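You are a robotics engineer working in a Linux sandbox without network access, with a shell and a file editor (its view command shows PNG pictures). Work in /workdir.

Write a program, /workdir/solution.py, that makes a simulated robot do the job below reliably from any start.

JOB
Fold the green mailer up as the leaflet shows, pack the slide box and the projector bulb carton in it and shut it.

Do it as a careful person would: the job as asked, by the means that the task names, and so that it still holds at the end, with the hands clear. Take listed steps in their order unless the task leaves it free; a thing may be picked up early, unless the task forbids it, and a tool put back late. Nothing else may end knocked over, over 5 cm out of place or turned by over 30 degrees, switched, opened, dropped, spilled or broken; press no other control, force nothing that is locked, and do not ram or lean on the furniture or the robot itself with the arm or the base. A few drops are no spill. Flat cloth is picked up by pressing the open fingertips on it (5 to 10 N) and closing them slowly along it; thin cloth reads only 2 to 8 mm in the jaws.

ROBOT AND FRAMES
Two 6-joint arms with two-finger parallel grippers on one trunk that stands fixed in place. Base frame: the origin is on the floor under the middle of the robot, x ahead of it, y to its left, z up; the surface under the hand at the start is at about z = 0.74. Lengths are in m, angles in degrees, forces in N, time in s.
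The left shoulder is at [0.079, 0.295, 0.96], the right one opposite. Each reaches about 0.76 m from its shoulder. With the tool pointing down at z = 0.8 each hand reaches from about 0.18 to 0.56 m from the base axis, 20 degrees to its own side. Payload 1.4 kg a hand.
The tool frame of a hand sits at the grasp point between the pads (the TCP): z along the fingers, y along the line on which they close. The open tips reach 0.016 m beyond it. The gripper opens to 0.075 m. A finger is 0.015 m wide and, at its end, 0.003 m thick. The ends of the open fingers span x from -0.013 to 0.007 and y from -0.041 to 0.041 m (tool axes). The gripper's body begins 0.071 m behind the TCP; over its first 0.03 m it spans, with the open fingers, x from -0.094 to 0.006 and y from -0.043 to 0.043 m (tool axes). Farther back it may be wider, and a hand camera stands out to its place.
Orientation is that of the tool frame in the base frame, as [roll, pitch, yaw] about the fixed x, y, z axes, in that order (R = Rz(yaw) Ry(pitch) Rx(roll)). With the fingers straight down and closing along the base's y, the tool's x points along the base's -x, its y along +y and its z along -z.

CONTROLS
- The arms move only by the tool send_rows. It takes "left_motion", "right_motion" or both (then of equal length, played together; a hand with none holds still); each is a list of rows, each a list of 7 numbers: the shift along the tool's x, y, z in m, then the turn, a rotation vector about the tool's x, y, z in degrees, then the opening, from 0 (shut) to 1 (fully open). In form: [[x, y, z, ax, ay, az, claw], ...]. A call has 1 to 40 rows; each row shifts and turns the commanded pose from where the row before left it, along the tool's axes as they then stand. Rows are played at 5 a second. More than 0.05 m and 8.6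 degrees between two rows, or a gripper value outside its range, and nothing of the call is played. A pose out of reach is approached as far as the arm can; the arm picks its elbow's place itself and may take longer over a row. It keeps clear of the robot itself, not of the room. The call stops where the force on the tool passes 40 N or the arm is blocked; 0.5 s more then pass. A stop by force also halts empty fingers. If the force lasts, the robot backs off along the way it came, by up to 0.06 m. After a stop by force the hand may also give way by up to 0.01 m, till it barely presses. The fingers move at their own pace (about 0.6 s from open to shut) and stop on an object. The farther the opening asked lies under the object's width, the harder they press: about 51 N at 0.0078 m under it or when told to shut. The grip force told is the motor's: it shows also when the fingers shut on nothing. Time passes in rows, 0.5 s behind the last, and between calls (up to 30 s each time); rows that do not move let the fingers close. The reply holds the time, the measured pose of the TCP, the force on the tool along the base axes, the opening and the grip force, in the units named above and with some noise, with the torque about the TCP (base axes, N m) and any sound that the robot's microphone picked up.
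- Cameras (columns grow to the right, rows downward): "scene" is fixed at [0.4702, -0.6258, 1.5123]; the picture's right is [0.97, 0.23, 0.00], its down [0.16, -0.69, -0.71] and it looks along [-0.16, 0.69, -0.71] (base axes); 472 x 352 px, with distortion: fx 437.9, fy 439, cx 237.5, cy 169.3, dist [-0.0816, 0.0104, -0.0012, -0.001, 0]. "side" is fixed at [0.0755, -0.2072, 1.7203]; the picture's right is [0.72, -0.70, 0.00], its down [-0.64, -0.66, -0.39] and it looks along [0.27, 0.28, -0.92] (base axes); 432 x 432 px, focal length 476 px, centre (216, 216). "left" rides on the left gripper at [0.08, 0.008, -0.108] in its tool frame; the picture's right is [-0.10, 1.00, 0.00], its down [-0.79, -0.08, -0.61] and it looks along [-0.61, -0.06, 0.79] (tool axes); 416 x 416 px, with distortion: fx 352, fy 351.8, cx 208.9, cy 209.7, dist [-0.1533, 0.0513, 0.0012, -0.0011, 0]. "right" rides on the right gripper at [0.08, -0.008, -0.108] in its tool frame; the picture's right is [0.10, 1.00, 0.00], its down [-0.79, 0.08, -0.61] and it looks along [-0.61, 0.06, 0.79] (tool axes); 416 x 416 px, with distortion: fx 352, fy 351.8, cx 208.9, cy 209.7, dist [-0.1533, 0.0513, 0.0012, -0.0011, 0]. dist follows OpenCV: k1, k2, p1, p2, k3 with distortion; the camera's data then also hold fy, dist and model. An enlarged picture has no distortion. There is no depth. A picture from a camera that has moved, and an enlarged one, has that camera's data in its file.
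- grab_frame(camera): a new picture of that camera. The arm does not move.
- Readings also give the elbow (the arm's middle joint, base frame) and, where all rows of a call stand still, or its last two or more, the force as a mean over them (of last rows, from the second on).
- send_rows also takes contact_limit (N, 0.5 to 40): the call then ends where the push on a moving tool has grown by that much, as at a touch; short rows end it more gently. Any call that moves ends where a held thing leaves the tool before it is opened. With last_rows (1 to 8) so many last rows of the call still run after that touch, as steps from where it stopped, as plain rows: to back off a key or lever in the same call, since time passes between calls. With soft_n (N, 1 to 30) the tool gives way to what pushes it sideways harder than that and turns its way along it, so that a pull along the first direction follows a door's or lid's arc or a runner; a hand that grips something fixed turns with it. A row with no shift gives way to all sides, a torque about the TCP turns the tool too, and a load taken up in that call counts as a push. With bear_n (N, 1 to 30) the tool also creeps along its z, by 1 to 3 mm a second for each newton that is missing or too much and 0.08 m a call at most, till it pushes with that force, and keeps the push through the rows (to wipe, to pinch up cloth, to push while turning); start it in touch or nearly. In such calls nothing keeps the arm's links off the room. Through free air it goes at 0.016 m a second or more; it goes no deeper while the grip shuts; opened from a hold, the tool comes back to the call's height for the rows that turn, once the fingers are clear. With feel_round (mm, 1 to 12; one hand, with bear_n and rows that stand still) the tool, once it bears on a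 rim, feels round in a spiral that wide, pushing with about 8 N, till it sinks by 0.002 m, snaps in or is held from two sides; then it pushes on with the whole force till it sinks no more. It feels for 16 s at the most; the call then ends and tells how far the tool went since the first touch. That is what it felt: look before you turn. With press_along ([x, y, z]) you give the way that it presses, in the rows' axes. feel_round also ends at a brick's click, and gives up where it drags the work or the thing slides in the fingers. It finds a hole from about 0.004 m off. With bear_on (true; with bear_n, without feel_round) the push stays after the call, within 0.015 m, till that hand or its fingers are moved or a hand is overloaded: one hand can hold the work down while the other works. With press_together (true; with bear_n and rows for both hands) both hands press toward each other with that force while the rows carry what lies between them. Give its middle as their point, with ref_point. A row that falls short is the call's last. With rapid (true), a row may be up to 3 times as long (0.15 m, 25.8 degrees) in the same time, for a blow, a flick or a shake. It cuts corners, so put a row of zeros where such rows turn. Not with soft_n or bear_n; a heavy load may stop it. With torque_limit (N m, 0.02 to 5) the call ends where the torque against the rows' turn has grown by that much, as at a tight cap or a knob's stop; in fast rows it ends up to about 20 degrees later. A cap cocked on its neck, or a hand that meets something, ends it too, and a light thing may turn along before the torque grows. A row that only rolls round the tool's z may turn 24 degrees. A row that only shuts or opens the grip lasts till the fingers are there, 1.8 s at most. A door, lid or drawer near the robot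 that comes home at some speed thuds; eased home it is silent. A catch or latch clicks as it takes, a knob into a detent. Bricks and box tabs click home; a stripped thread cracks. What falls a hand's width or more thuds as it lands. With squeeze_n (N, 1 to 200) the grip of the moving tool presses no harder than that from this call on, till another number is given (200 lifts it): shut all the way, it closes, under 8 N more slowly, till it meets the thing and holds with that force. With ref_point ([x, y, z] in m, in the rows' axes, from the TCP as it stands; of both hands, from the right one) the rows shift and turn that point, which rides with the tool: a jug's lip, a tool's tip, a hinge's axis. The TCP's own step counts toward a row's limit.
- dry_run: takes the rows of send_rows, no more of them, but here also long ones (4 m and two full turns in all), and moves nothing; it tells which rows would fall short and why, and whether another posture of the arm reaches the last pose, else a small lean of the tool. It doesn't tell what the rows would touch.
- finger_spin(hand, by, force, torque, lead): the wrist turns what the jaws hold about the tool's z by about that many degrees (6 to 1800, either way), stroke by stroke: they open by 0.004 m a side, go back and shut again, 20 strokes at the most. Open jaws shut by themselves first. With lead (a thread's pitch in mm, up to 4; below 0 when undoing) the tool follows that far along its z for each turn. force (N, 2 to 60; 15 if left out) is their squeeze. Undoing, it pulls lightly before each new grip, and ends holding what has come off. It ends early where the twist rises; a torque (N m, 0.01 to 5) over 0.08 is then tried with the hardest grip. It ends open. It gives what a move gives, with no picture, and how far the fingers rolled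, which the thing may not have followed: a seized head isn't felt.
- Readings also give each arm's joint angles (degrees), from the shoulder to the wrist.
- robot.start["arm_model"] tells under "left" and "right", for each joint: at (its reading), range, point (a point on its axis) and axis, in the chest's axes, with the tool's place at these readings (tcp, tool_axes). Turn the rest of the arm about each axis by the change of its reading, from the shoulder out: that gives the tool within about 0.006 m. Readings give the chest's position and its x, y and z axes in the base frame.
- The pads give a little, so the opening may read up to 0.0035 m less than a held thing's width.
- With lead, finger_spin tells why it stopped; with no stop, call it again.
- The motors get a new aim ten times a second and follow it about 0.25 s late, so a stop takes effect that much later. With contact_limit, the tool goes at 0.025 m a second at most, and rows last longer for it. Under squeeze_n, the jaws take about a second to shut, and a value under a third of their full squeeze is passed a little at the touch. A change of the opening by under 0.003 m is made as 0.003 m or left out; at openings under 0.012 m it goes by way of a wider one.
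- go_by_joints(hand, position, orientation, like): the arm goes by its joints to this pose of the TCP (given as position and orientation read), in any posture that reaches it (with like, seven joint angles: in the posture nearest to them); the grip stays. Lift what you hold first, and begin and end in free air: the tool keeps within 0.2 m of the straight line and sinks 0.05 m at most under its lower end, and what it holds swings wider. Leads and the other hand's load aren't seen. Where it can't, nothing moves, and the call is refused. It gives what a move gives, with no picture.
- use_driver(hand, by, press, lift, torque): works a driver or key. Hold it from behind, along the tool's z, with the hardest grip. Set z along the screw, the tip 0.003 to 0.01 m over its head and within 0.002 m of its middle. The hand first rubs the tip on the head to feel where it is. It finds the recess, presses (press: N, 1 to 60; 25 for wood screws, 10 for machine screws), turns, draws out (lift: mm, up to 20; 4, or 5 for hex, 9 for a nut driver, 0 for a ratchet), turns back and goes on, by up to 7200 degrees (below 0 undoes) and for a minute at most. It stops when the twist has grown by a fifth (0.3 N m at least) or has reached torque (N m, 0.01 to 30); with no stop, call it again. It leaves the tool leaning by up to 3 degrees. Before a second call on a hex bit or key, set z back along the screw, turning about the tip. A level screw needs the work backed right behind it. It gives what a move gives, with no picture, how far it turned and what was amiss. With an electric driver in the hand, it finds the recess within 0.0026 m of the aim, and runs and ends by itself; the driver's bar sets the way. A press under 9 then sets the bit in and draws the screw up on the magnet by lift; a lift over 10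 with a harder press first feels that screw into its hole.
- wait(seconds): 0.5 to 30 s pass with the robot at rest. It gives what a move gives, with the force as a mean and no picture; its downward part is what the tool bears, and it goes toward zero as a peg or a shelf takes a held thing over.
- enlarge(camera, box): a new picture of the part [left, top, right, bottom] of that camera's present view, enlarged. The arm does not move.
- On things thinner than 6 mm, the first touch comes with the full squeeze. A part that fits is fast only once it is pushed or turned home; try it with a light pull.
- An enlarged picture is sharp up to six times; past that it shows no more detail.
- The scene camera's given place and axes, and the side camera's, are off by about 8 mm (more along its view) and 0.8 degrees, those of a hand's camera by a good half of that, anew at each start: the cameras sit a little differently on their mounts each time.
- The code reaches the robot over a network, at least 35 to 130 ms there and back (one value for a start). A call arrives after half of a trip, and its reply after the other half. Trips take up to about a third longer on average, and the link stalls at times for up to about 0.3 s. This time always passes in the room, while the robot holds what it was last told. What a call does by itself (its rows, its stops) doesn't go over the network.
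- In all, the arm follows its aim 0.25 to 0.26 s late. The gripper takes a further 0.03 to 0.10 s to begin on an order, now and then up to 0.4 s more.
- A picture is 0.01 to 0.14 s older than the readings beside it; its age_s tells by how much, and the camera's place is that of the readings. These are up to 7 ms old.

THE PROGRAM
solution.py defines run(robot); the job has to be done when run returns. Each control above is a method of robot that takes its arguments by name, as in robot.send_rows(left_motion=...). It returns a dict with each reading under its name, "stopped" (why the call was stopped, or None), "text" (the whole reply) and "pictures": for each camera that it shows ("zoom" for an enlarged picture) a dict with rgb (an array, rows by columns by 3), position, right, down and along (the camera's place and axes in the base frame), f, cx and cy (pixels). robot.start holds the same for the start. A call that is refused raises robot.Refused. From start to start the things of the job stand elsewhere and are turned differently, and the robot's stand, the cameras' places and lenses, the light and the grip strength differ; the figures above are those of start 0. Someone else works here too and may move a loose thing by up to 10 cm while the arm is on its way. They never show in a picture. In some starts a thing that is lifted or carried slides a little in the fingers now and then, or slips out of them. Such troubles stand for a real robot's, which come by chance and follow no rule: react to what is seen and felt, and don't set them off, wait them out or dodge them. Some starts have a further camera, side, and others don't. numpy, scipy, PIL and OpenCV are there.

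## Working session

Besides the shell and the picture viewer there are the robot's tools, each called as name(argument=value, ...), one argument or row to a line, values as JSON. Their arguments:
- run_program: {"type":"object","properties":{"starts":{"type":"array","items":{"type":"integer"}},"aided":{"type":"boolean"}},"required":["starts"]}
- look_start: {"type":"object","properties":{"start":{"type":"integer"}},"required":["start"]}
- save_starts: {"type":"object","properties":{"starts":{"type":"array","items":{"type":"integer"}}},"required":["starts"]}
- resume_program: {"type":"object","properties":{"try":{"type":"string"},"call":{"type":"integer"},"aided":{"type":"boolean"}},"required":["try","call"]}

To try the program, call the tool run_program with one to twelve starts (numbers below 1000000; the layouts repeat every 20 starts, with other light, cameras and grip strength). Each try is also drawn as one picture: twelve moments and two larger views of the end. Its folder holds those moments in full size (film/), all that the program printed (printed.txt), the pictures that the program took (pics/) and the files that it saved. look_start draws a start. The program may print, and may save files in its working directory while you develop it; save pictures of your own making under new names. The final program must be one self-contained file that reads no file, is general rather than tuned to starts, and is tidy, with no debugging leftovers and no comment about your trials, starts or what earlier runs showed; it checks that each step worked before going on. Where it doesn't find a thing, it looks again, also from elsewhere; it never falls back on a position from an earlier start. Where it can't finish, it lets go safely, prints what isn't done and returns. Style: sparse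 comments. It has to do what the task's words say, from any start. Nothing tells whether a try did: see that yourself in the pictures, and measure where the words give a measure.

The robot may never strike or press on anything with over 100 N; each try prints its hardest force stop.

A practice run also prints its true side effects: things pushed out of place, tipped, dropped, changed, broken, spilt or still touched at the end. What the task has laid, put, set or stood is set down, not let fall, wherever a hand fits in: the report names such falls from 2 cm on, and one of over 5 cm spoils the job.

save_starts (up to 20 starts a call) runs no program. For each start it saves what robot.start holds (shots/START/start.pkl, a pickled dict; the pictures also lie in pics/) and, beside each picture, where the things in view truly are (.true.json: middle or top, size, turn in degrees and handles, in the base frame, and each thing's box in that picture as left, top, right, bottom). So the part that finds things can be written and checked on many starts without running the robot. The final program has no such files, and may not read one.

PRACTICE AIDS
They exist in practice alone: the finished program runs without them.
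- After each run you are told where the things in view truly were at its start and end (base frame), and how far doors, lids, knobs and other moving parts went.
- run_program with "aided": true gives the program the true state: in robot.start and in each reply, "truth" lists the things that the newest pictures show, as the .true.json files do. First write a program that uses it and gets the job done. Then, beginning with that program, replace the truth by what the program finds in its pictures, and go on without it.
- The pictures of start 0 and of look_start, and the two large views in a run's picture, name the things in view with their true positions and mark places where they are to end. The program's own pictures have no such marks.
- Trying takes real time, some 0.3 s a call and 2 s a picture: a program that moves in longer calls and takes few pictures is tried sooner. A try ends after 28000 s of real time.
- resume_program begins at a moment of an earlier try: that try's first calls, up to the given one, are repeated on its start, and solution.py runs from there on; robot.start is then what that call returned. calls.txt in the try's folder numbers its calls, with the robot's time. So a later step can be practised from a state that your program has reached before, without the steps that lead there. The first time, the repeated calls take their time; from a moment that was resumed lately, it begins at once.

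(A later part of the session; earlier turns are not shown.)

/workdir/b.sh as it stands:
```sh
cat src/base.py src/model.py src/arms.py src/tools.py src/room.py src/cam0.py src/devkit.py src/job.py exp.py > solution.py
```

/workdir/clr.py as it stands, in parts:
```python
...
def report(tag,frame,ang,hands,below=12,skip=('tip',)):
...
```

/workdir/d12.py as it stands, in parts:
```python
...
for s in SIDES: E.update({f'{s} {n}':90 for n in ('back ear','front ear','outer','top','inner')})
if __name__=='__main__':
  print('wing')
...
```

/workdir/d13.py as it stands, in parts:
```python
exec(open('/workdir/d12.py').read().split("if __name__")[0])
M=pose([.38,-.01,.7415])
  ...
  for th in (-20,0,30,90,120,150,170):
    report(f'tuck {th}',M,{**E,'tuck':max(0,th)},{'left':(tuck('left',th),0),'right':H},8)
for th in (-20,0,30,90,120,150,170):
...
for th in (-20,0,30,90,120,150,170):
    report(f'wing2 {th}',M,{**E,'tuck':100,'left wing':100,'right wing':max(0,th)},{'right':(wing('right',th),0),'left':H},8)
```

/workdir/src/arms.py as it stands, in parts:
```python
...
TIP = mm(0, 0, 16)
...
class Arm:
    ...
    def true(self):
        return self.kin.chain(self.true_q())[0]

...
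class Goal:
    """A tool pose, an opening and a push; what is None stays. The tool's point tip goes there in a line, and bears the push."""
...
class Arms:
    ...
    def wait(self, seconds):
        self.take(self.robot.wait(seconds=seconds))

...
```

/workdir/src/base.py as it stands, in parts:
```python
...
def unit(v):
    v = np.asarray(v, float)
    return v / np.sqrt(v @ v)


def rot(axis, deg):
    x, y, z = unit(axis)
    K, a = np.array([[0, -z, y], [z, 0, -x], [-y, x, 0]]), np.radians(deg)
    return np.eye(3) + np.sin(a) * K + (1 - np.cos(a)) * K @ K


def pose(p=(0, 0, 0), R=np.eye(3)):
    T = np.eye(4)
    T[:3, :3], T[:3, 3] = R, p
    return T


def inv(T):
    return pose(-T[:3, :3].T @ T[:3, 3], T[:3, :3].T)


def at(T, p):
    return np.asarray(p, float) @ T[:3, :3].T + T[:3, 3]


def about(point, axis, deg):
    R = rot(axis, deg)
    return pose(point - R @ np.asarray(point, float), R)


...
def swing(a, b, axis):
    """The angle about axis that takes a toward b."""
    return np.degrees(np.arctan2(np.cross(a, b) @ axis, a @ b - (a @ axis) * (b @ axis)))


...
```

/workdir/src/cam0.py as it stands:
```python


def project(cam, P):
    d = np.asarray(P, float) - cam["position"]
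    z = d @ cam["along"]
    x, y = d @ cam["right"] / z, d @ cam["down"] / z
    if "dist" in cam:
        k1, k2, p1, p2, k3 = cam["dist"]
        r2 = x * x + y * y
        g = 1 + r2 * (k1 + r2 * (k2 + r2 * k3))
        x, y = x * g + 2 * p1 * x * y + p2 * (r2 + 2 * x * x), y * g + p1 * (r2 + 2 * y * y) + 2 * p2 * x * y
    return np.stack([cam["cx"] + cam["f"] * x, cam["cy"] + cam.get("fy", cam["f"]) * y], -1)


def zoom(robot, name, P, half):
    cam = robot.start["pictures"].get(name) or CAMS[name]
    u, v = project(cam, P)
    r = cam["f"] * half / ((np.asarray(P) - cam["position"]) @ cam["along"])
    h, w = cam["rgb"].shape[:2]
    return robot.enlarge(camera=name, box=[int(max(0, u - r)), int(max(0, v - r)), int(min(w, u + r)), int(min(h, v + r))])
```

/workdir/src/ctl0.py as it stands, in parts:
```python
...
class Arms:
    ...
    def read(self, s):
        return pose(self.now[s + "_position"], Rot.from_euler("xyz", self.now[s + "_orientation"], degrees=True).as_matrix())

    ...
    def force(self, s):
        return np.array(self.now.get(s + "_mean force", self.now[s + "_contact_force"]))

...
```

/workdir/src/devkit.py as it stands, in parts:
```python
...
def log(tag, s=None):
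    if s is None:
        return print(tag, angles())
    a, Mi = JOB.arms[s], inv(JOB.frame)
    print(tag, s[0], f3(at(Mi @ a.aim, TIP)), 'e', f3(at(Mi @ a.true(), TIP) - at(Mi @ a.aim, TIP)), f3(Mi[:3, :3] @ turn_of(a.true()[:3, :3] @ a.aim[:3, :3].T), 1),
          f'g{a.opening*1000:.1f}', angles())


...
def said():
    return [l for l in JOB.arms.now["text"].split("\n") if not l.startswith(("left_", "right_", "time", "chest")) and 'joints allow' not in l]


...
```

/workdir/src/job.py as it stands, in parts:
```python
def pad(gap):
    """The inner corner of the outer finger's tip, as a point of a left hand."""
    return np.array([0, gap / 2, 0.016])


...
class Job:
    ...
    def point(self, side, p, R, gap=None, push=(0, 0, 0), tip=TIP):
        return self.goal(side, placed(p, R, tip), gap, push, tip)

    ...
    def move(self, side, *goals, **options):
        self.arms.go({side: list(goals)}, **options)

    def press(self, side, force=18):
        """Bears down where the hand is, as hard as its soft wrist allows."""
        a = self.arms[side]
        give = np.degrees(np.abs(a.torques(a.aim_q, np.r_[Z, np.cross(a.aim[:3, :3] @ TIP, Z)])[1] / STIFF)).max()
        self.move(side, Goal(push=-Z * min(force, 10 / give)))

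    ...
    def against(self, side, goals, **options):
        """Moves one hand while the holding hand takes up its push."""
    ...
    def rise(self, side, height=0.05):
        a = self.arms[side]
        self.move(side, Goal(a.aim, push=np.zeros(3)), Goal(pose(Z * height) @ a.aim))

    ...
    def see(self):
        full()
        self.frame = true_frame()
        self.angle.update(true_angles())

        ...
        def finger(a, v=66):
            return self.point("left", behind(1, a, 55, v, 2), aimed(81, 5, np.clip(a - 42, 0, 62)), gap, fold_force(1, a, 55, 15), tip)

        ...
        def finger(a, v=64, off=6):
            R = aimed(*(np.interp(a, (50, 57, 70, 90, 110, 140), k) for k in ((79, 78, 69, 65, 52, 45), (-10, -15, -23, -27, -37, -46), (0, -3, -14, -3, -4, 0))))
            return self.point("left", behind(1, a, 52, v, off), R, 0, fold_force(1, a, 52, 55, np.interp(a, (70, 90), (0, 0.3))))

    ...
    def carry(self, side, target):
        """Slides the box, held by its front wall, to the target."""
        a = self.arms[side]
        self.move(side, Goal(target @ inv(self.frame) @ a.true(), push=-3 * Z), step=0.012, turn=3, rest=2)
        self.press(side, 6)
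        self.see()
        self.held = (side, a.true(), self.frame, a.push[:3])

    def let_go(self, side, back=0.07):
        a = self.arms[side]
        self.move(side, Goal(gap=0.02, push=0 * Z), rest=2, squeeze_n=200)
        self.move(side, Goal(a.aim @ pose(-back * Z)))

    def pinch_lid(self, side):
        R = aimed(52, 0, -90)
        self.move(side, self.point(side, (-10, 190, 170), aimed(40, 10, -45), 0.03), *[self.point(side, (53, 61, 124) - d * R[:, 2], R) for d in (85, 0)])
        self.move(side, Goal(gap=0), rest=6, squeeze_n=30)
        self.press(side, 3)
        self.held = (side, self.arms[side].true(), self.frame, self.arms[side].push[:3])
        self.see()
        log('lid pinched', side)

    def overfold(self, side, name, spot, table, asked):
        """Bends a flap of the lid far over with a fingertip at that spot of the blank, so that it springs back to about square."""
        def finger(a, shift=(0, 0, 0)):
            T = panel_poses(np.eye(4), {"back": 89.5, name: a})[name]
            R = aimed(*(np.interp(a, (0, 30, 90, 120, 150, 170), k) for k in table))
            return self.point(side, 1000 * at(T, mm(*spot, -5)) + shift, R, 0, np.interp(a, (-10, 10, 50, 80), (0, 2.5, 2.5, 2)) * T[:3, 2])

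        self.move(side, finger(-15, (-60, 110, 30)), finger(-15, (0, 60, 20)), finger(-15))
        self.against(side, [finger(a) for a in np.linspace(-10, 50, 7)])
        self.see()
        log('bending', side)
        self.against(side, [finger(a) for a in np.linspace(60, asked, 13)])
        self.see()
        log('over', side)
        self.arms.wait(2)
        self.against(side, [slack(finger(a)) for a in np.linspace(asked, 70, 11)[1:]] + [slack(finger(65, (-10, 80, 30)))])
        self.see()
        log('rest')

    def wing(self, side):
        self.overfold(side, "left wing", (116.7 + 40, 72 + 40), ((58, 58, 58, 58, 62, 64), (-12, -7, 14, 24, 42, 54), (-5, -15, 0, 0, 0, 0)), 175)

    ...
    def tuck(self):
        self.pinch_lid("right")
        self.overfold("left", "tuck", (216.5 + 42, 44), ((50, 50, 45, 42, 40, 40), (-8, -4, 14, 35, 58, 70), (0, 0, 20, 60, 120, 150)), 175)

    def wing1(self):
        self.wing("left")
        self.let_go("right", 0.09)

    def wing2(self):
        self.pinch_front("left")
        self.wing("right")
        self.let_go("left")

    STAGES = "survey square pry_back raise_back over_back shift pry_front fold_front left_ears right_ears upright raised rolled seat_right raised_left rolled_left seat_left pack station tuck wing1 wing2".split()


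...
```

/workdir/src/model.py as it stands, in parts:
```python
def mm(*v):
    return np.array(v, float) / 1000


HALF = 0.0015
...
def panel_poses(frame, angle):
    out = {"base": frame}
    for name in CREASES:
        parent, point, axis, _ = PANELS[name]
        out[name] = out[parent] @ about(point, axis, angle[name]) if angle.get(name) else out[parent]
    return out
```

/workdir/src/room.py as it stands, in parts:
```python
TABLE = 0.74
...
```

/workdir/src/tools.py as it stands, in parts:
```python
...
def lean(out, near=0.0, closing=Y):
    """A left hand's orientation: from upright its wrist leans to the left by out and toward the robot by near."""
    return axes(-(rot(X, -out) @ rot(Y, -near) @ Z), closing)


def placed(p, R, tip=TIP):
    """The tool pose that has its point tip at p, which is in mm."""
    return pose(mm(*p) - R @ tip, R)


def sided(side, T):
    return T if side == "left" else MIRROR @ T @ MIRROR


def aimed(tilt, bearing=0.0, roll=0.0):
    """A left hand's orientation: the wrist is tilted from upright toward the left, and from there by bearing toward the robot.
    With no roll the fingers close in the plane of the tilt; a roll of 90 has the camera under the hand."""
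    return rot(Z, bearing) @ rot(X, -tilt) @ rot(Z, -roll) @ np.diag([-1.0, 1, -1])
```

View /workdir/v/a.png

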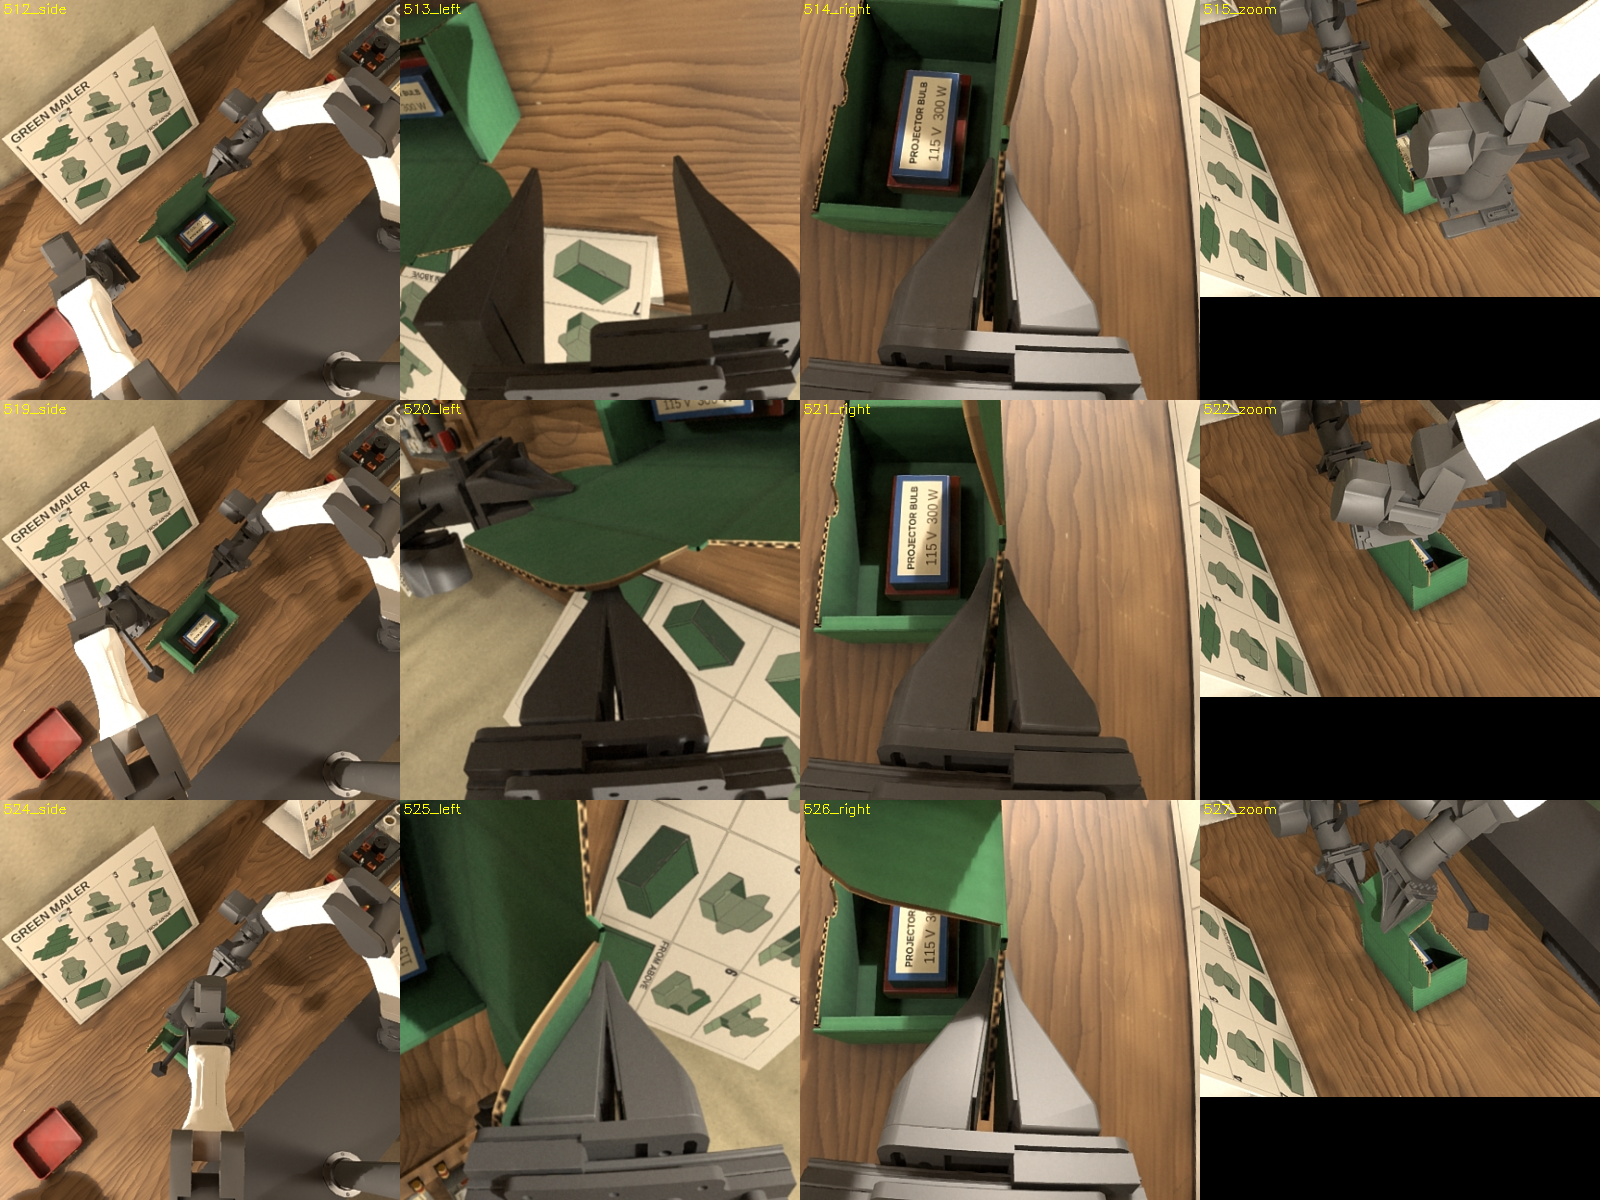

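```bash
cd /workdir; cat > d14.py <<'E'
exec(open('/workdir/d12.py').read().split("if __name__")[0])
for yaw in (0,15):
 M=pose([.385,-.01,.7415],rot(Z,yaw))
 def P(side,p,R,tip=TIP): return M@sided(side,placed(p,R,tip))
 H=(P('right',(-52,48,44),lean(24,0,X)),0.003)
 for g in (5,20):
  print(yaw,g)
  for th in (0,45,90,130,155):
    T=panel_poses(np.eye(4),{**E,'tuck':th})['tuck']
    R=rot(Y,-th)@aimed(90-g,0,-90)
    report(f'tuck {th}',M,{**E,'tuck':th},{'left':(P('left',1000*at(T,mm(216.5+34,50,0)),R),0.003),'right':H},8)
E
python3 d14.py | sed 's/| r q.*| LR/ LR/'
```

```text
0 5
tuck 0 | l q[11, 40, 123, -49, 12, 156] sp-38 finger/Lwing:-1 finger/tuck:-0 rail/Lwing:2 finger/lid:7  LR tip/rail:81
tuck 45 | l q[11, 43, 125, -64, 15, 122] sp-4 finger/Lwing:-6 finger/tuck:-0 rail/Lwing:2 finger/lid:7  LR tip/rail:62
tuck 90 | l q[11, 47, 125, -82, 16, 90] sp6 finger/Lwing:-2 rail/Lwing:-0 finger/tuck:-0 finger/lid:5  LR tip/rail:49
tuck 130 | l q[11, 51, 123, -97, 15, 62] sp-9 finger/Lwing:-6 rail/Lwing:-3 finger/tuck:-0 finger/lid:1  LR tip/rail:54
tuck 155 | l q[11, 54, 122, -104, 14, 43] sp-16 finger/Lwing:-12 finger/lid:-4 rail/Lwing:-3 finger/tuck:-0  LR tip/rail:65
0 20
tuck 0 | l q[11, 31, 112, 9, 23, 120] sp-2 finger/tuck:-0 finger/Lwing:7  LR tip/rail:82
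tuck 45 | l q[12, 28, 132, -42, 30, 108] sp10 finger/tuck:-0 finger/Lwing:2  LR tip/rail:61
tuck 90 | l q[13, 43, 138, -91, 33, 90] sp-3 finger/tuck:-0 finger/Lwing:3  LR tip/rail:48
tuck 130 | l q[12, 61, 127, -123, 30, 74] sp-35 finger/Lwing:-4 finger/tuck:-0 rail/Lwing:2 finger/lid:8  LR tip/rail:53
tuck 155 | l q[12, 69, 115, -137, 27, 66] sp-49 finger/Lwing:-11 cam/table:-6 rail/Lwing:-4 finger/lid:-0 finger/tuck:-0  LR tip/rail:64
15 5
tuck 0 | l q[12, 38, 140, -77, 28, 170] sp-52 finger/Lwing:-1 finger/tuck:-0 rail/Lwing:2 finger/lid:7  LR tip/rail:81
tuck 45 | l q[13, 39, 141, -83, 31, 129] sp-11 finger/Lwing:-6 finger/tuck:-0 rail/Lwing:2 finger/lid:7  LR tip/rail:62
tuck 90 | l q[13, 42, 141, -93, 33, 90] sp-5 finger/Lwing:-2 rail/Lwing:-0 finger/tuck:-0 finger/lid:5  LR tip/rail:49
tuck 130 | l q[13, 46, 140, -102, 32, 55] sp-14 finger/Lwing:-6 rail/Lwing:-3 finger/tuck:-0 finger/lid:1  LR tip/rail:54
tuck 155 | l q[13, 47, 139, -105, 30, 33] sp-17 finger/Lwing:-12 finger/lid:-4 rail/Lwing:-3 finger/tuck:-0  LR tip/rail:65
15 20
tuck 0 | l q[12, 20, 136, -28, 33, 146] sp-28 finger/tuck:-0 finger/Lwing:7  LR tip/rail:82
tuck 45 | l q[16, 23, 149, -62, 47, 120] sp-2 finger/tuck:-0 finger/Lwing:2  LR tip/rail:61
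tuck 90 | l q[17, 41, 151, -102, 52, 90] sp-14 finger/tuck:-0 finger/Lwing:3  LR tip/rail:48
tuck 130 | l q[16, 58, 142, -128, 48, 63] sp-40 finger/Lwing:-4 finger/tuck:-0 rail/Lwing:2 finger/lid:8  LR tip/rail:53
tuck 155 | l q[14, 65, 134, -137, 41, 48] sp-49 finger/Lwing:-11 cam/table:-6 rail/Lwing:-4 finger/lid:-0 finger/tuck:-0  LR tip/rail:64
```

```bash
cd /workdir; python3 - <<'E'
s=open('src/job.py').read()
s=s.replace("R = aimed(52, 0, -90)","R = aimed(55, 0, -90)").replace("(53, 61, 124) - d * R[:, 2], R) for d in (85, 0)])\n        self.move(side, Goal(gap=0), rest=6, squeeze_n=30)\n        self.press(side, 3)","(53, 48, 125) - d * R[:, 2], R) for d in (100, 0)])\n        self.move(side, Goal(gap=0), rest=6, squeeze_n=50)\n        self.press(side, 5)")
s=s.replace("def overfold(self, side, name, spot, table, asked):","def overfold(self, side, name, spot, table, asked, force):")
s=s.replace("np.interp(a, (-10, 10, 50, 80), (0, 2.5, 2.5, 2)) * T[:3, 2])","np.interp(a, (-10, 10), (0, force)) * T[:3, 2])")
s=s.replace("(-5, -15, 0, 0, 0, 0)), 175)","(-5, -15, 0, 0, 0, 0)), 175, 3.5)")
s=s.replace('''(216.5 + 42, 44), ((50, 50, 45, 42, 40, 40), (-8, -4, 14, 35, 58, 70), (0, 0, 20, 60, 120, 150)), 175)''','''(216.5 + 46, 5), ((50, 50, 45, 42, 40, 40), (-8, -4, 14, 35, 58, 70), (0, 0, 20, 60, 120, 150)), 150, 5)''')
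s=s.replace("finger(-15, (0, 60, 20)), finger(-15))","finger(-15, (0, 100, 20)), finger(-15))").replace("finger(-15, (-60, 110, 30))","finger(-15, (-50, 150, 30))")
s=s.replace('''        self.against(side, [finger(a) for a in np.linspace(60, asked, 13)])
''','''        self.against(side, [finger(a) for a in np.linspace(60, 100, 5)])
        self.see()
        log('bending', side)
        self.against(side, [finger(a) for a in np.linspace(110, asked, 8)])
''')
open('src/job.py','w').write(s)
E
echo "Job.STAGES = Job.STAGES[:Job.STAGES.index('wing1')+1]" > exp.py; sh b.sh
```

```text
(no output)
```

resume_program(
  try="109_start18",
  call=455,
  aided=true,
)

```text
start 18: the program ran to its end; ended at 610 s after 55 calls; force stops 0; side effects: none; picture: runs/110_start18/film.png
truly, at the start (base frame, m): green mailer middle [0.336, -0.103, 0.741], turned -91.0 degrees; slide box middle [0.49, 0.253, 0.749], turned -8.0 degrees; green mailer inside top [0.34, -0.103, 0.743], turned -91.0 degrees; projector bulb carton middle [0.543, -0.367, 0.749], turned -74.0 degrees; pump strainer middle [0.375, 0.65, 0.904], turned -90.0 degrees; pump housing middle [0.384, 0.642, 0.869], turned -90.0 degrees; pump gasket middle [0.375, 0.65, 0.841], turned -90.0 degrees; scrap tray middle [0.45, 0.415, 0.754], turned -90.0 degrees; worn impeller middle [0.27, 0.46, 0.753], turned -90.0 degrees; pump motor middle [0.375, 0.65, 0.828], turned -90.0 degrees; knurled panel nut middle [0.26, -0.551, 0.755], turned -90.0 degrees; knurled panel nut middle [0.26, -0.609, 0.755], turned -90.0 degrees; cartridge fuse middle [0.321, -0.58, 0.761], turned -90.0 degrees; cartridge fuse middle [0.369, -0.58, 0.761], turned -90.0 degrees; fuse parts board middle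 [0.35, -0.58, 0.752], turned -90.0 degrees; main plug middle [0.44, -0.58, 0.772], turned -90.0 degrees
truly, at the end (base frame, m): green mailer middle [0.398, -0.01, 0.741], turned -92.0 degrees; slide box middle [0.401, -0.012, 0.752], turned -93.0 degrees; green mailer inside top [0.402, -0.01, 0.743], turned -92.0 degrees; projector bulb carton middle [0.401, -0.016, 0.771], turned 88.0 degrees; green mailer right lid wing middle [0.446, -0.107, 0.856], turned to -0.5 degrees (shut 90.0, open 0.0); green mailer left lid wing middle [0.429, 0.057, 0.856], turned to 99.0 degrees (shut 90.0, open 0.0); green mailer left wall top middle [0.401, 0.071, 0.806], turned to 94.7 degrees (shut 90.0, open 0.0); green mailer tuck flap middle [0.421, -0.011, 0.907], turned to 87.3 degrees (shut 90.0, open 0.0); green mailer right wall top middle [0.395, -0.09, 0.806], turned to 93.4 degrees (shut 90.0, open 0.0); green mailer left outer wall middle [0.401, 0.074, 0.774], turned to 89.6 degrees (shut 90.0, open 0.0); green mailer lid middle [0.449, -0.012, 0.856], turned to 0.0 degrees (shut 90.0, open 0.0); green mailer right back ear middle [0.423, -0.091, 0.773], turned to 89.5 degrees (shut 90.0, open 0.0); green mailer right outer wall middle [0.394, -0.093, 0.774], turned to 89.6 degrees (shut 90.0, open 0.0); green mailer right inner wall middle [0.395, -0.086, 0.774], turned to 86.0 degrees (shut 90.0, open 0.0); green mailer back wall middle [0.449, -0.012, 0.774], turned to 89.9 degrees (shut 90.0, open 0.0); green mailer front wall middle [0.346, -0.008, 0.774], turned to 89.5 degrees (shut 90.0, open 0.0)
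truly, parts that move: green mailer right lid wing turns from 90 (shut) to 0 (open) degrees: -0 at the start, -0.8 to 1 on the way, -0.5 at the end; green mailer right wall top turns from 90 (shut) to 0 (open) degrees: 93.7 at the start, 93.4 to 93.7 on the way, 93.4 at the end; green mailer right outer wall turns from 90 (shut) to 0 (open) degrees: 89.6 at the start, 89.6 to 89.6 on the way, 89.6 at the end; green mailer left lid wing turns from 90 (shut) to 0 (open) degrees: -1 at the start, -1 to 172 on the way, 99 at the end; green mailer right inner wall turns from 90 (shut) to 0 (open) degrees: 85.7 at the start, 85.7 to 86 on the way, 86 at the end; green mailer left wall top turns from 90 (shut) to 0 (open) degrees: 94.9 at the start, 94.7 to 94.9 on the way, 94.7 at the end; green mailer left outer wall turns from 90 (shut) to 0 (open) degrees: 89.6 at the start, 89.6 to 89.6 on the way, 89.6 at the end; green mailer left front ear turns from 90 (shut) to 0 (open) degrees: 89.5 at the start, 89.4 to 89.5 on the way, 89.5 at the end
resuming station 455 0.0
lid pinched r [53 -48 125] e [0 -0 -3] [-1 -0 -0] g2.2 ba=90 fr=89 Lfrea=90 Lliwi=-1 Lou=90 Lto=95 Rin=86 Rou=90 Rto=93 | [0.395, -0.01, 0.742] y-2 t0
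~1 bending l [20 6 198] e [-8 -0 -5] [1 1 -0] g0.0 ba=90 fr=89 Lbaea=90 Lin=85 Lliwi=-1 Lou=90 Lto=95 li=2 Rbaea=89 Rin=86 Rou=90 Rto=93 tu=57 | [0.396, -0.011, 0.742] y-1 t0
bending l [7 5 162] e [-2 3 -6] [1 1 1] g0.0 ba=90 fr=89 Lliwi=-1 Lou=90 Lto=95 li=2 Rbaea=89 Rin=86 Rou=90 Rto=93 tu=105 | [0.396, -0.011, 0.741] y-1 t0
over l [25 4 128] e [1 4 -3] [1 -0 1] g0.0 ba=90 fr=89 Lin=85 Lliwi=-1 Lou=90 Lto=95 li=1 Rbaea=89 Rfrea=89 Rin=86 Rou=90 Rto=93 tu=153 | [0.396, -0.01, 0.741] y-2 t0
rest ba=90 fr=89 Lin=85 Lliwi=-1 Lto=95 Rbaea=89 Rfrea=89 Rin=86 Rou=90 Rto=93 tu=88 | [0.396, -0.01, 0.741] y-2 t0
== tuck done at call 485, t=588
~1 ~5 ~1 ~3 ~5 bending l [27 101 105] e [-8 -4 2] [-1 2 -1] g0.0 ba=90 Lin=85 Lliwi=64 Lou=90 Lto=95 Rbaea=90 Rin=86 Rliwi=1 Rou=90 Rto=93 tu=88 | [0.396, -0.01, 0.742] y-1 t0
bending l [10 70 105] e [-3 -5 5] [-1 -0 -1] g0.0 ba=90 Lfrea=90 Lin=85 Lliwi=109 Lou=90 Lto=95 Rbaea=90 Rin=86 Rliwi=1 Rou=90 Rto=93 tu=88 | [0.397, -0.01, 0.742] y-2 t0
over l [43 32 105] e [-4 -1 0] [0 0 -0] g0.0 ba=90 fr=90 Lfrea=90 Lin=85 Lliwi=172 Lou=90 Lto=95 Rbaea=90 Rin=86 Rou=90 Rto=93 tu=87 | [0.398, -0.009, 0.742] y-2 t0
rest ba=90 fr=90 Lin=85 Lliwi=99 Lou=90 Lto=95 Rbaea=90 Rin=86 Rou=90 Rto=93 tu=87 | [0.398, -0.01, 0.741] y-2 t0
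== wing1 done at call 510, t=610
```

```bash
cd /workdir; python3 - <<'E'
s=open('src/job.py').read()
s=s.replace("(-5, -15, 0, 0, 0, 0)), 175, 3.5)","(-5, -15, 0, 0, 0, 0)), 175, 2.8)").replace("120, 150)), 150, 5)","120, 150)), 150, 4.4)")
s=s.replace("    STAGES =",'''    def fork(self, side, lid, bend, a, b, off=0.0, force=(0, 0), up=0.0):
        """One fingertip lies on the lid and one on the tuck, a and b mm from the crease between them."""
        P = panel_poses(np.eye(4), {"back": 89.5, "lid": lid, "tuck": bend})
        p, q = 1000 * at(P["lid"], mm(216.5 - a, 8, -1.5 - off)), 1000 * at(P["tuck"], mm(216.5 + b, 8, -1.5))
        gap, R = np.linalg.norm(p - q) / 1000, rot(Y, swing(X, p - q, Y)) @ lean(16, 0, X)
        return self.point(side, p + up * Z, R, gap, force[0] * P["lid"][:3, 2] + force[1] * P["tuck"][:3, 2], pad(gap))

    def shut(self):
        side = "left"
        self.move("right", self.point("right", (-10, 190, 110), aimed(55, 0, -90)))
        self.move(side, self.point(side, (-40, 100, 200), lean(16, 0, X)), self.fork(side, 0, 88, 5, 24, 8, up=30), self.fork(side, 0, 88, 5, 24, 8, up=8))
        self.move(side, self.fork(side, 0, 98, 8, 18, 4, (0, 4)), self.fork(side, 0, 100, 8, 16, 0, (1, 6)), step=0.004)
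        self.see()
        log('fork', side)
        for part in (((7, 100, 8, 16, 6), (15, 102, 10, 16, 6)), ((22, 103, 11, 16, 6), (30, 105, 12, 16, 5)), ((38, 108, 16, 22, 4), (45, 114, 22, 32, 3.5)),
                     ((50, 118, 25, 36, 3.5),), ((56, 118, 25, 36, 3.5), (63, 118, 25, 36, 3.5))):
            self.move(side, *[self.fork(side, *k[:4], 0, (2.3, k[4])) for k in part], step=0.006, rest=1)
            self.see()
            log(f'lid {part[-1][:2]}', side)

    def shut2(self):
        side = "left"
        self.move(side, self.fork(side, 64, 75, 25, 30, 0, (2.5, 0)), step=0.006, rest=2)
        self.see()
        log('loose', side)
        for lid in (75, 85, 91):
            self.move(side, self.fork(side, lid, 40 - (lid - 75) * 2.5, 25, 30, 0, (3 if lid < 90 else 10, 0)), step=0.006, rest=2)
            print(said())
            self.see()
            log(f'lid {lid}', side)
        self.rise(side, 0.06)
        self.see()
        log('free', side)
        self.arms.wait(20)
        self.see()
        log('later', side)

    STAGES =''').replace('wing1 wing2".split()','wing1 wing2 shut shut2".split()')
open('src/job.py','w').write(s)
E
cat > d15.py <<'E'
exec(open('/workdir/d12.py').read().split("if __name__")[0])
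M=pose([.395,-.01,.7415])
def fork(lid,bend,a,b,off=0):
    P = panel_poses(np.eye(4), {"back": 89.5, "lid": lid, "tuck": bend})
    p, q = 1000 * at(P["lid"], mm(216.5 - a, 8, -1.5 - off)), 1000 * at(P["tuck"], mm(216.5 + b, 8, -1.5))
    gap, R = np.linalg.norm(p - q) / 1000, rot(Y, swing(X, p - q, Y)) @ lean(16, 0, X)
    T=placed(p,R,pad(gap)); print(p.round(),q.round(),(1000*at(T,pad(-gap))).round(),round(swing(X,p-q,Y)),end=' ')
    return M@T,gap
for k in ((0,88,5,24,8),(0,100,8,16),(15,102,10,16),(30,105,12,16),(45,114,22,32),(63,118,25,36),(64,75,25,30),(75,40,25,30),(91,0,25,30)):
    report(str(k),M,{**E,'lid':k[0],'tuck':max(k[1],90),'left wing':99,'right wing':99},{'left':fork(*k)},5)
E
python3 d15.py; echo "" > exp.py; sh b.sh
```

```text
[ 63.   8. 160.] [ 29.   8. 167.] [ 29.   8. 167.] 13 (0, 88, 5, 24, 8) | l q[35, 68, 14, 99, 70, -54] sp-33 
[ 55.   8. 157.] [ 37.   8. 164.] [ 37.   8. 164.] 21 (0, 100, 8, 16) | l q[33, 70, 14, 105, 65, -56] sp-75 finger/tuck:4 finger/lid:4
[ 31.   8. 152.] [ 12.   8. 156.] [ 12.   8. 156.] 10 (15, 102, 10, 16) | l q[37, 56, 37, 85, 71, -51] sp3 finger/lid:4 finger/tuck:4
[ 10.   8. 142.] [ -9.   8. 142.] [ -9.   8. 142.] -1 (30, 105, 12, 16) | l q[42, 37, 74, 58, 79, -47] sp30 finger/lid:5
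[ -1.   8. 122.] [-31.   8. 107.] [-31.   8. 107.] -26 (45, 114, 22, 32) | l q[51, 22, 110, 20, 99, -45] sp65 finger/lid:3
[-13.   8. 101.] [-37.   8.  75.] [-37.   8.  75.] -47 (63, 118, 25, 36) | l q[60, 23, 129, -15, 118, -48] sp46 finger/lid:3
[-14.   8. 100.] [-58.   8.  88.] [-58.   8.  88.] -15 (64, 75, 25, 30) | l q[50, 26, 105, 28, 90, -43] sp60 
[-19.   8.  86.] [-72.   8.  81.] [-72.   8.  81.] -6 (75, 40, 25, 30) | l q[48, 29, 100, 35, 84, -42] sp53 
[-23.   8.  66.] [-78.   8.  65.] [-78.   8.  65.] -1 (91, 0, 25, 30) | l q[46, 34, 96, 38, 79, -43] sp50 
```

```bash
cd /workdir; cat > d15.py <<'E'
exec(open('/workdir/d12.py').read().split("if __name__")[0])
def fork(lid,bend,a,b,off=0):
    P = panel_poses(np.eye(4), {"back": 89.5, "lid": lid, "tuck": bend})
    p, q = 1000 * at(P["lid"], mm(216.5 - a, 8, -1.5 - off)), 1000 * at(P["tuck"], mm(216.5 + b, 8, -1.5))
    gap, R = np.linalg.norm(p - q) / 1000, rot(Y, swing(X, p - q, Y)) @ lean(out, 0, X)
    T=placed(p,R,pad(gap)); print(round(swing(X,p-q,Y)),round(gap*1000),end=' ')
    return M@T,gap
for x,y,out in ((.36,0,16),(.36,0,30),(.34,.02,25)):
  M=pose([x,y,.7415]); print(x,y,out)
  for k in ((0,88,3,24,8),(0,105,8,18),(15,105,10,16),(63,118,32,36),(91,0,25,30)):
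    report(str(k),M,{**E,'lid':k[0],'tuck':max(k[1],90),'left wing':99,'right wing':99},{'left':fork(*k)},5)
E
python3 d15.py
```

```text
0.36 0 16
10 34 (0, 88, 3, 24, 8) | l q[37, 49, 48, 81, 72, -51] sp7 
14 20 (0, 105, 8, 18) | l q[36, 56, 37, 89, 69, -52] sp-1 finger/tuck:3 finger/lid:3
8 19 (15, 105, 10, 16) | l q[39, 41, 64, 71, 72, -49] sp17 finger/lid:4 finger/tuck:4
-37 38 (63, 118, 32, 36) | l q[60, 18, 129, -1, 111, -42] sp46 finger/lid:4
-1 55 (91, 0, 25, 30) | l q[49, 28, 106, 34, 80, -40] sp54 
0.36 0 30
10 34 (0, 88, 3, 24, 8) | l q[32, 38, 69, 64, 60, -52] sp24 
14 20 (0, 105, 8, 18) | l q[32, 42, 63, 70, 57, -53] sp18 finger/lid:2 finger/tuck:2
8 19 (15, 105, 10, 16) | l q[34, 31, 81, 55, 61, -50] sp33 finger/lid:3 finger/tuck:4
-37 38 (63, 118, 32, 36) | l q[55, 13, 141, -19, 98, -49] sp34 finger/lid:4 finger/tuck:5
-1 55 (91, 0, 25, 30) | l q[44, 21, 120, 17, 69, -42] sp55 
0.34 0.02 25
10 34 (0, 88, 3, 24, 8) | l q[33, 34, 74, 65, 64, -53] sp23 
14 20 (0, 105, 8, 18) | l q[32, 38, 69, 71, 61, -54] sp17 finger/lid:2 finger/tuck:2
8 19 (15, 105, 10, 16) | l q[36, 28, 86, 58, 65, -51] sp30 finger/lid:4 finger/tuck:4
-37 38 (63, 118, 32, 36) | l q[58, 9, 143, -14, 104, -46] sp32 finger/lid:4
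-1 55 (91, 0, 25, 30) | l q[46, 18, 122, 21, 73, -41] sp53 
```

```bash
cd /workdir; python3 - <<'E'
s=open('src/job.py').read()
s=s.replace("rot(Y, swing(X, p - q, Y)) @ lean(16, 0, X)","rot(Y, swing(X, p - q, Y)) @ lean(np.interp(lid, (15, 60), (28, 15)), 0, X)")
s=s.replace("self.fork(side, 0, 88, 5, 24, 8, up=30), self.fork(side, 0, 88, 5, 24, 8, up=8))","self.fork(side, 0, 88, 3, 24, 8, up=30), self.fork(side, 0, 88, 3, 24, 8, up=6))")
s=s.replace("self.fork(side, 0, 98, 8, 18, 4, (0, 4)), self.fork(side, 0, 100, 8, 16, 0, (1, 6))","self.fork(side, 0, 103, 8, 18, 5, (0, 4)), self.fork(side, 0, 105, 8, 18, 0, (1, 6))")
s=s.replace("((7, 100, 8, 16, 6), (15, 102, 10, 16, 6)), ((22, 103, 11, 16, 6)","((7, 105, 9, 17, 6), (15, 105, 10, 16, 6)), ((22, 105, 11, 16, 6)").replace("118, 25, 36","118, 30, 36").replace("(45, 114, 22, 32, 3.5)","(45, 114, 24, 32, 3.5)").replace("64, 75, 25, 30","64, 75, 30, 30").replace("* 2.5, 25, 30","* 2.5, 26, 30")
s=s.replace('''        self.wing("right")
        self.let_go("left")''','''        self.wing("right")
        self.carry("left", pose([0.36, -0.01, TABLE + HALF]))
        self.let_go("left")''')
s=s.replace("Goal(target @ inv(self.frame) @ a.true(), push=-3 * Z), step=0.012, turn=3, rest=2)","Goal(push=2 * unit(target[:3, 3] - self.frame[:3, 3]) - Z), Goal(target @ inv(self.frame) @ a.true()), step=0.012, turn=3, rest=2)")
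s=s.replace('''        self.move(side, Goal(a.aim @ pose(-back * Z)))''','''        self.move(side, Goal(about(at(a.aim, TIP), self.frame[:3, 1], -tilt) @ a.aim), Goal(about(at(a.aim, TIP), self.frame[:3, 1], -tilt) @ a.aim @ pose(-back * Z)))''').replace("def let_go(self, side, back=0.07):","def let_go(self, side, back=0.07, tilt=12):").replace('self.let_go("right", 0.09)','self.let_go("right", 0.1, 0)')
s=s.replace("self.point(side, (-40, 100, 200), lean(16, 0, X))","self.point(side, (-70, 70, 190), lean(28, 0, X))")
open('src/job.py','w').write(s)
E
sh b.sh
```

```text
(no output)
```

resume_program(
  try="110_start18",
  call=510,
  aided=true,
)

```text
start 18: the program ran to its end; ended at 703 s after 102 calls; force stops 0; side effects: none; picture: runs/111_start18/film.png
truly, at the start (base frame, m): green mailer middle [0.336, -0.103, 0.741], turned -91.0 degrees; slide box middle [0.49, 0.253, 0.749], turned -8.0 degrees; green mailer inside top [0.34, -0.103, 0.743], turned -91.0 degrees; projector bulb carton middle [0.543, -0.367, 0.749], turned -74.0 degrees; pump strainer middle [0.375, 0.65, 0.904], turned -90.0 degrees; pump housing middle [0.384, 0.642, 0.869], turned -90.0 degrees; pump gasket middle [0.375, 0.65, 0.841], turned -90.0 degrees; scrap tray middle [0.45, 0.415, 0.754], turned -90.0 degrees; worn impeller middle [0.27, 0.46, 0.753], turned -90.0 degrees; pump motor middle [0.375, 0.65, 0.828], turned -90.0 degrees; knurled panel nut middle [0.26, -0.551, 0.755], turned -90.0 degrees; knurled panel nut middle [0.26, -0.609, 0.755], turned -90.0 degrees; cartridge fuse middle [0.321, -0.58, 0.761], turned -90.0 degrees; cartridge fuse middle [0.369, -0.58, 0.761], turned -90.0 degrees; fuse parts board middle [0.35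, -0.58, 0.752], turned -90.0 degrees; main plug middle [0.44, -0.58, 0.772], turned -90.0 degrees
truly, at the end (base frame, m): green mailer middle [0.386, -0.01, 0.741], turned -91.0 degrees; green mailer tuck flap middle [0.339, -0.01, 0.805], turned to 102.6 degrees (shut 90.0, open 0.0); green mailer lid middle [0.388, -0.011, 0.82], turned to 73.0 degrees (shut 90.0, open 0.0); green mailer front wall middle [0.334, -0.01, 0.774], turned to 89.3 degrees (shut 90.0, open 0.0); green mailer left lid wing middle [0.383, 0.058, 0.797], turned to 98.6 degrees (shut 90.0, open 0.0); green mailer left wall top middle [0.387, 0.07, 0.806], turned to 93.8 degrees (shut 90.0, open 0.0); green mailer right lid wing middle [0.381, -0.08, 0.797], turned to 94.8 degrees (shut 90.0, open 0.0); green mailer right wall top middle [0.385, -0.091, 0.806], turned to 92.3 degrees (shut 90.0, open 0.0); green mailer left outer wall middle [0.387, 0.073, 0.774], turned to 89.6 degrees (shut 90.0, open 0.0); green mailer right front ear middle [0.356, -0.09, 0.773], turned to 89.5 degrees (shut 90.0, open 0.0); green mailer right inner wall middle [0.385, -0.087, 0.775], turned to 87.0 degrees (shut 90.0, open 0.0); green mailer back wall middle [0.437, -0.011, 0.774], turned to 91.1 degrees (shut 90.0, open 0.0); green mailer right outer wall middle [0.385, -0.094, 0.774], turned to 89.6 degrees (shut 90.0, open 0.0); knurled panel nut middle [0.26, -0.551, 0.755], turned -90.0 degrees; mailer leaflet middle [0.716, -0.028, 0.873], turned -91.0 degrees; cartridge fuse middle [0.321, -0.58, 0.761], turned -90.0 degrees
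truly, parts that move: green mailer right wall top turns from 90 (shut) to 0 (open) degrees: 93.5 at the start, 92.3 to 93.5 on the way, 92.3 at the end; green mailer right outer wall turns from 90 (shut) to 0 (open) degrees: 89.6 at the start, 89.6 to 89.6 on the way, 89.6 at the end; green mailer right inner wall turns from 90 (shut) to 0 (open) degrees: 85.8 at the start, 85.8 to 87 on the way, 87 at the end; green mailer right lid wing turns from 90 (shut) to 0 (open) degrees: -0 at the start, -0.8 to 166.8 on the way, 94.8 at the end; green mailer front wall turns from 90 (shut) to 0 (open) degrees: 89.2 at the start, 88.2 to 90 on the way, 89.3 at the end; green mailer left lid wing turns from 90 (shut) to 0 (open) degrees: -0.9 at the start, -0.9 to 172 on the way, 98.6 at the end; green mailer lid turns from 90 (shut) to 0 (open) degrees: -0.8 at the start, -6.3 to 91.5 on the way, 73 at the end; green mailer left wall top turns from 90 (shut) to 0 (open) degrees: 94.8 at the start, 93.8 to 94.8 on the way, 93.8 at the end
1] g0.0 ba=88 fr=88 Lbaea=89 Lin=85 Lliwi=99 Lou=90 Lto=94 li=-6 Rbaea=89 Rin=86 Rliwi=167 Rou=90 Rto=93 tu=87 | [0.4, -0.009, 0.741] y-2 t0
rest ba=89 fr=88 Lbaea=89 Lin=85 Lliwi=99 Lou=90 Lto=94 li=-1 Rfrea=90 Rin=86 Rliwi=95 Rou=90 Rto=93 tu=87 | [0.4, -0.009, 0.742] y-2 t0
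== wing2 done at call 548, t=648
fork l [45 8 159] e [-2 1 -2] [0 0 0] g20.4 ba=89 fr=90 Lbaea=90 Lin=85 Lliwi=99 Lou=90 Lto=94 li=2 Rbaea=89 Rin=86 Rliwi=95 Rou=90 Rto=93 tu=115 | [0.352, -0.009, 0.741] y0 t0
lid (15, 105) l [20 7 154] e [-2 3 -1] [1 1 0] g19.1 ba=91 fr=90 Lliwi=99 Lou=90 Lto=94 li=14 Rin=87 Rliwi=95 Rou=90 Rto=93 tu=115 | [0.354, -0.008, 0.741] y0 t0
lid (30, 105) l [0 8 142] e [2 1 4] [-0 -1 0] g18.9 ba=91 fr=90 Lliwi=99 Lou=90 Lto=94 li=25 Rfrea=90 Rin=87 Rliwi=95 Rou=90 Rto=93 tu=115 | [0.354, -0.008, 0.741] y0 t0
lid (45, 114) l [-21 9 114] e [0 0 4] [-0 -1 0] g34.0 ba=91 fr=90 Lliwi=99 Lou=90 Lto=94 li=43 Rfrea=90 Rin=87 Rliwi=95 Rou=90 Rto=92 tu=114 | [0.36, -0.009, 0.741] y0 t0
lid (50, 118) l [-27 10 103] e [4 -1 6] [-1 -1 0] g37.1 ba=91 fr=90 Lin=86 Lliwi=99 Lou=90 Lto=94 li=48 Rfrea=90 Rin=87 Rliwi=95 Rou=90 Rto=92 tu=115 | [0.371, -0.011, 0.741] y0 t0
lid (63, 118) l [-40 7 87] e [5 1 5] [-0 -1 1] g35.7 ba=91 fr=90 Lfrea=90 Lin=86 Lliwi=99 Lou=90 Lto=94 li=63 Rfrea=90 Rin=87 Rliwi=95 Rou=90 Rto=92 tu=112 | [0.388, -0.011, 0.741] y-1 t0
== shut done at call 581, t=670
loose l [-34 8 93] e [-5 -0 1] [-0 1 -0] g49.3 ba=91 fr=90 Lfrea=90 Lin=86 Lliwi=99 Lou=90 Lto=94 li=65 Rfrea=90 Rin=87 Rliwi=95 Rou=90 Rto=92 tu=106 | [0.388, -0.011, 0.741] y-1 t0
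[]
lid 75 l [-44 8 83] e [-2 -1 -1] [-0 -0 -0] g52.4 ba=91 fr=90 Lin=86 Lliwi=99 Lou=90 Lto=94 li=76 Rfrea=90 Rin=87 Rliwi=95 Rou=90 Rto=92 tu=101 | [0.387, -0.011, 0.741] y-1 t0
[]
lid 85 l [-48 8 72] e [1 -1 1] [-0 -1 0] g55.4 ba=91 fr=90 Lfrea=90 Lin=86 Lliwi=99 Lou=90 Lto=94 li=85 Rfrea=90 Rin=87 Rliwi=95 Rou=90 Rto=92 tu=95 | [0.386, -0.011, 0.741] y-1 t0
[]
lid 91 l [-50 7 66] e [1 -0 0] [0 -1 -0] g55.4 ba=91 fr=89 Lfrea=90 Lin=86 Lliwi=99 Lou=90 Lto=94 li=92 Rfrea=90 Rin=87 Rliwi=95 Rou=90 Rto=92 tu=90 | [0.386, -0.01, 0.741] y-1 t0
free l [-50 7 126] e [-2 1 2] [-0 -0 -0] g55.4 ba=91 fr=89 Lfrea=90 Lin=86 Lliwi=99 Lou=90 Lto=94 li=73 Rfrea=90 Rin=87 Rliwi=95 Rou=90 Rto=92 tu=103 | [0.386, -0.01, 0.741] y-1 t0
later l [-50 7 126] e [-1 1 3] [-0 -0 -0] g55.4 ba=91 fr=89 Lliwi=99 Lou=90 Lto=94 li=73 Rfrea=90 Rin=87 Rliwi=95 Rou=90 Rto=92 tu=103 | [0.386, -0.01, 0.741] y-1 t0
== shut2 done at call 612, t=703
```

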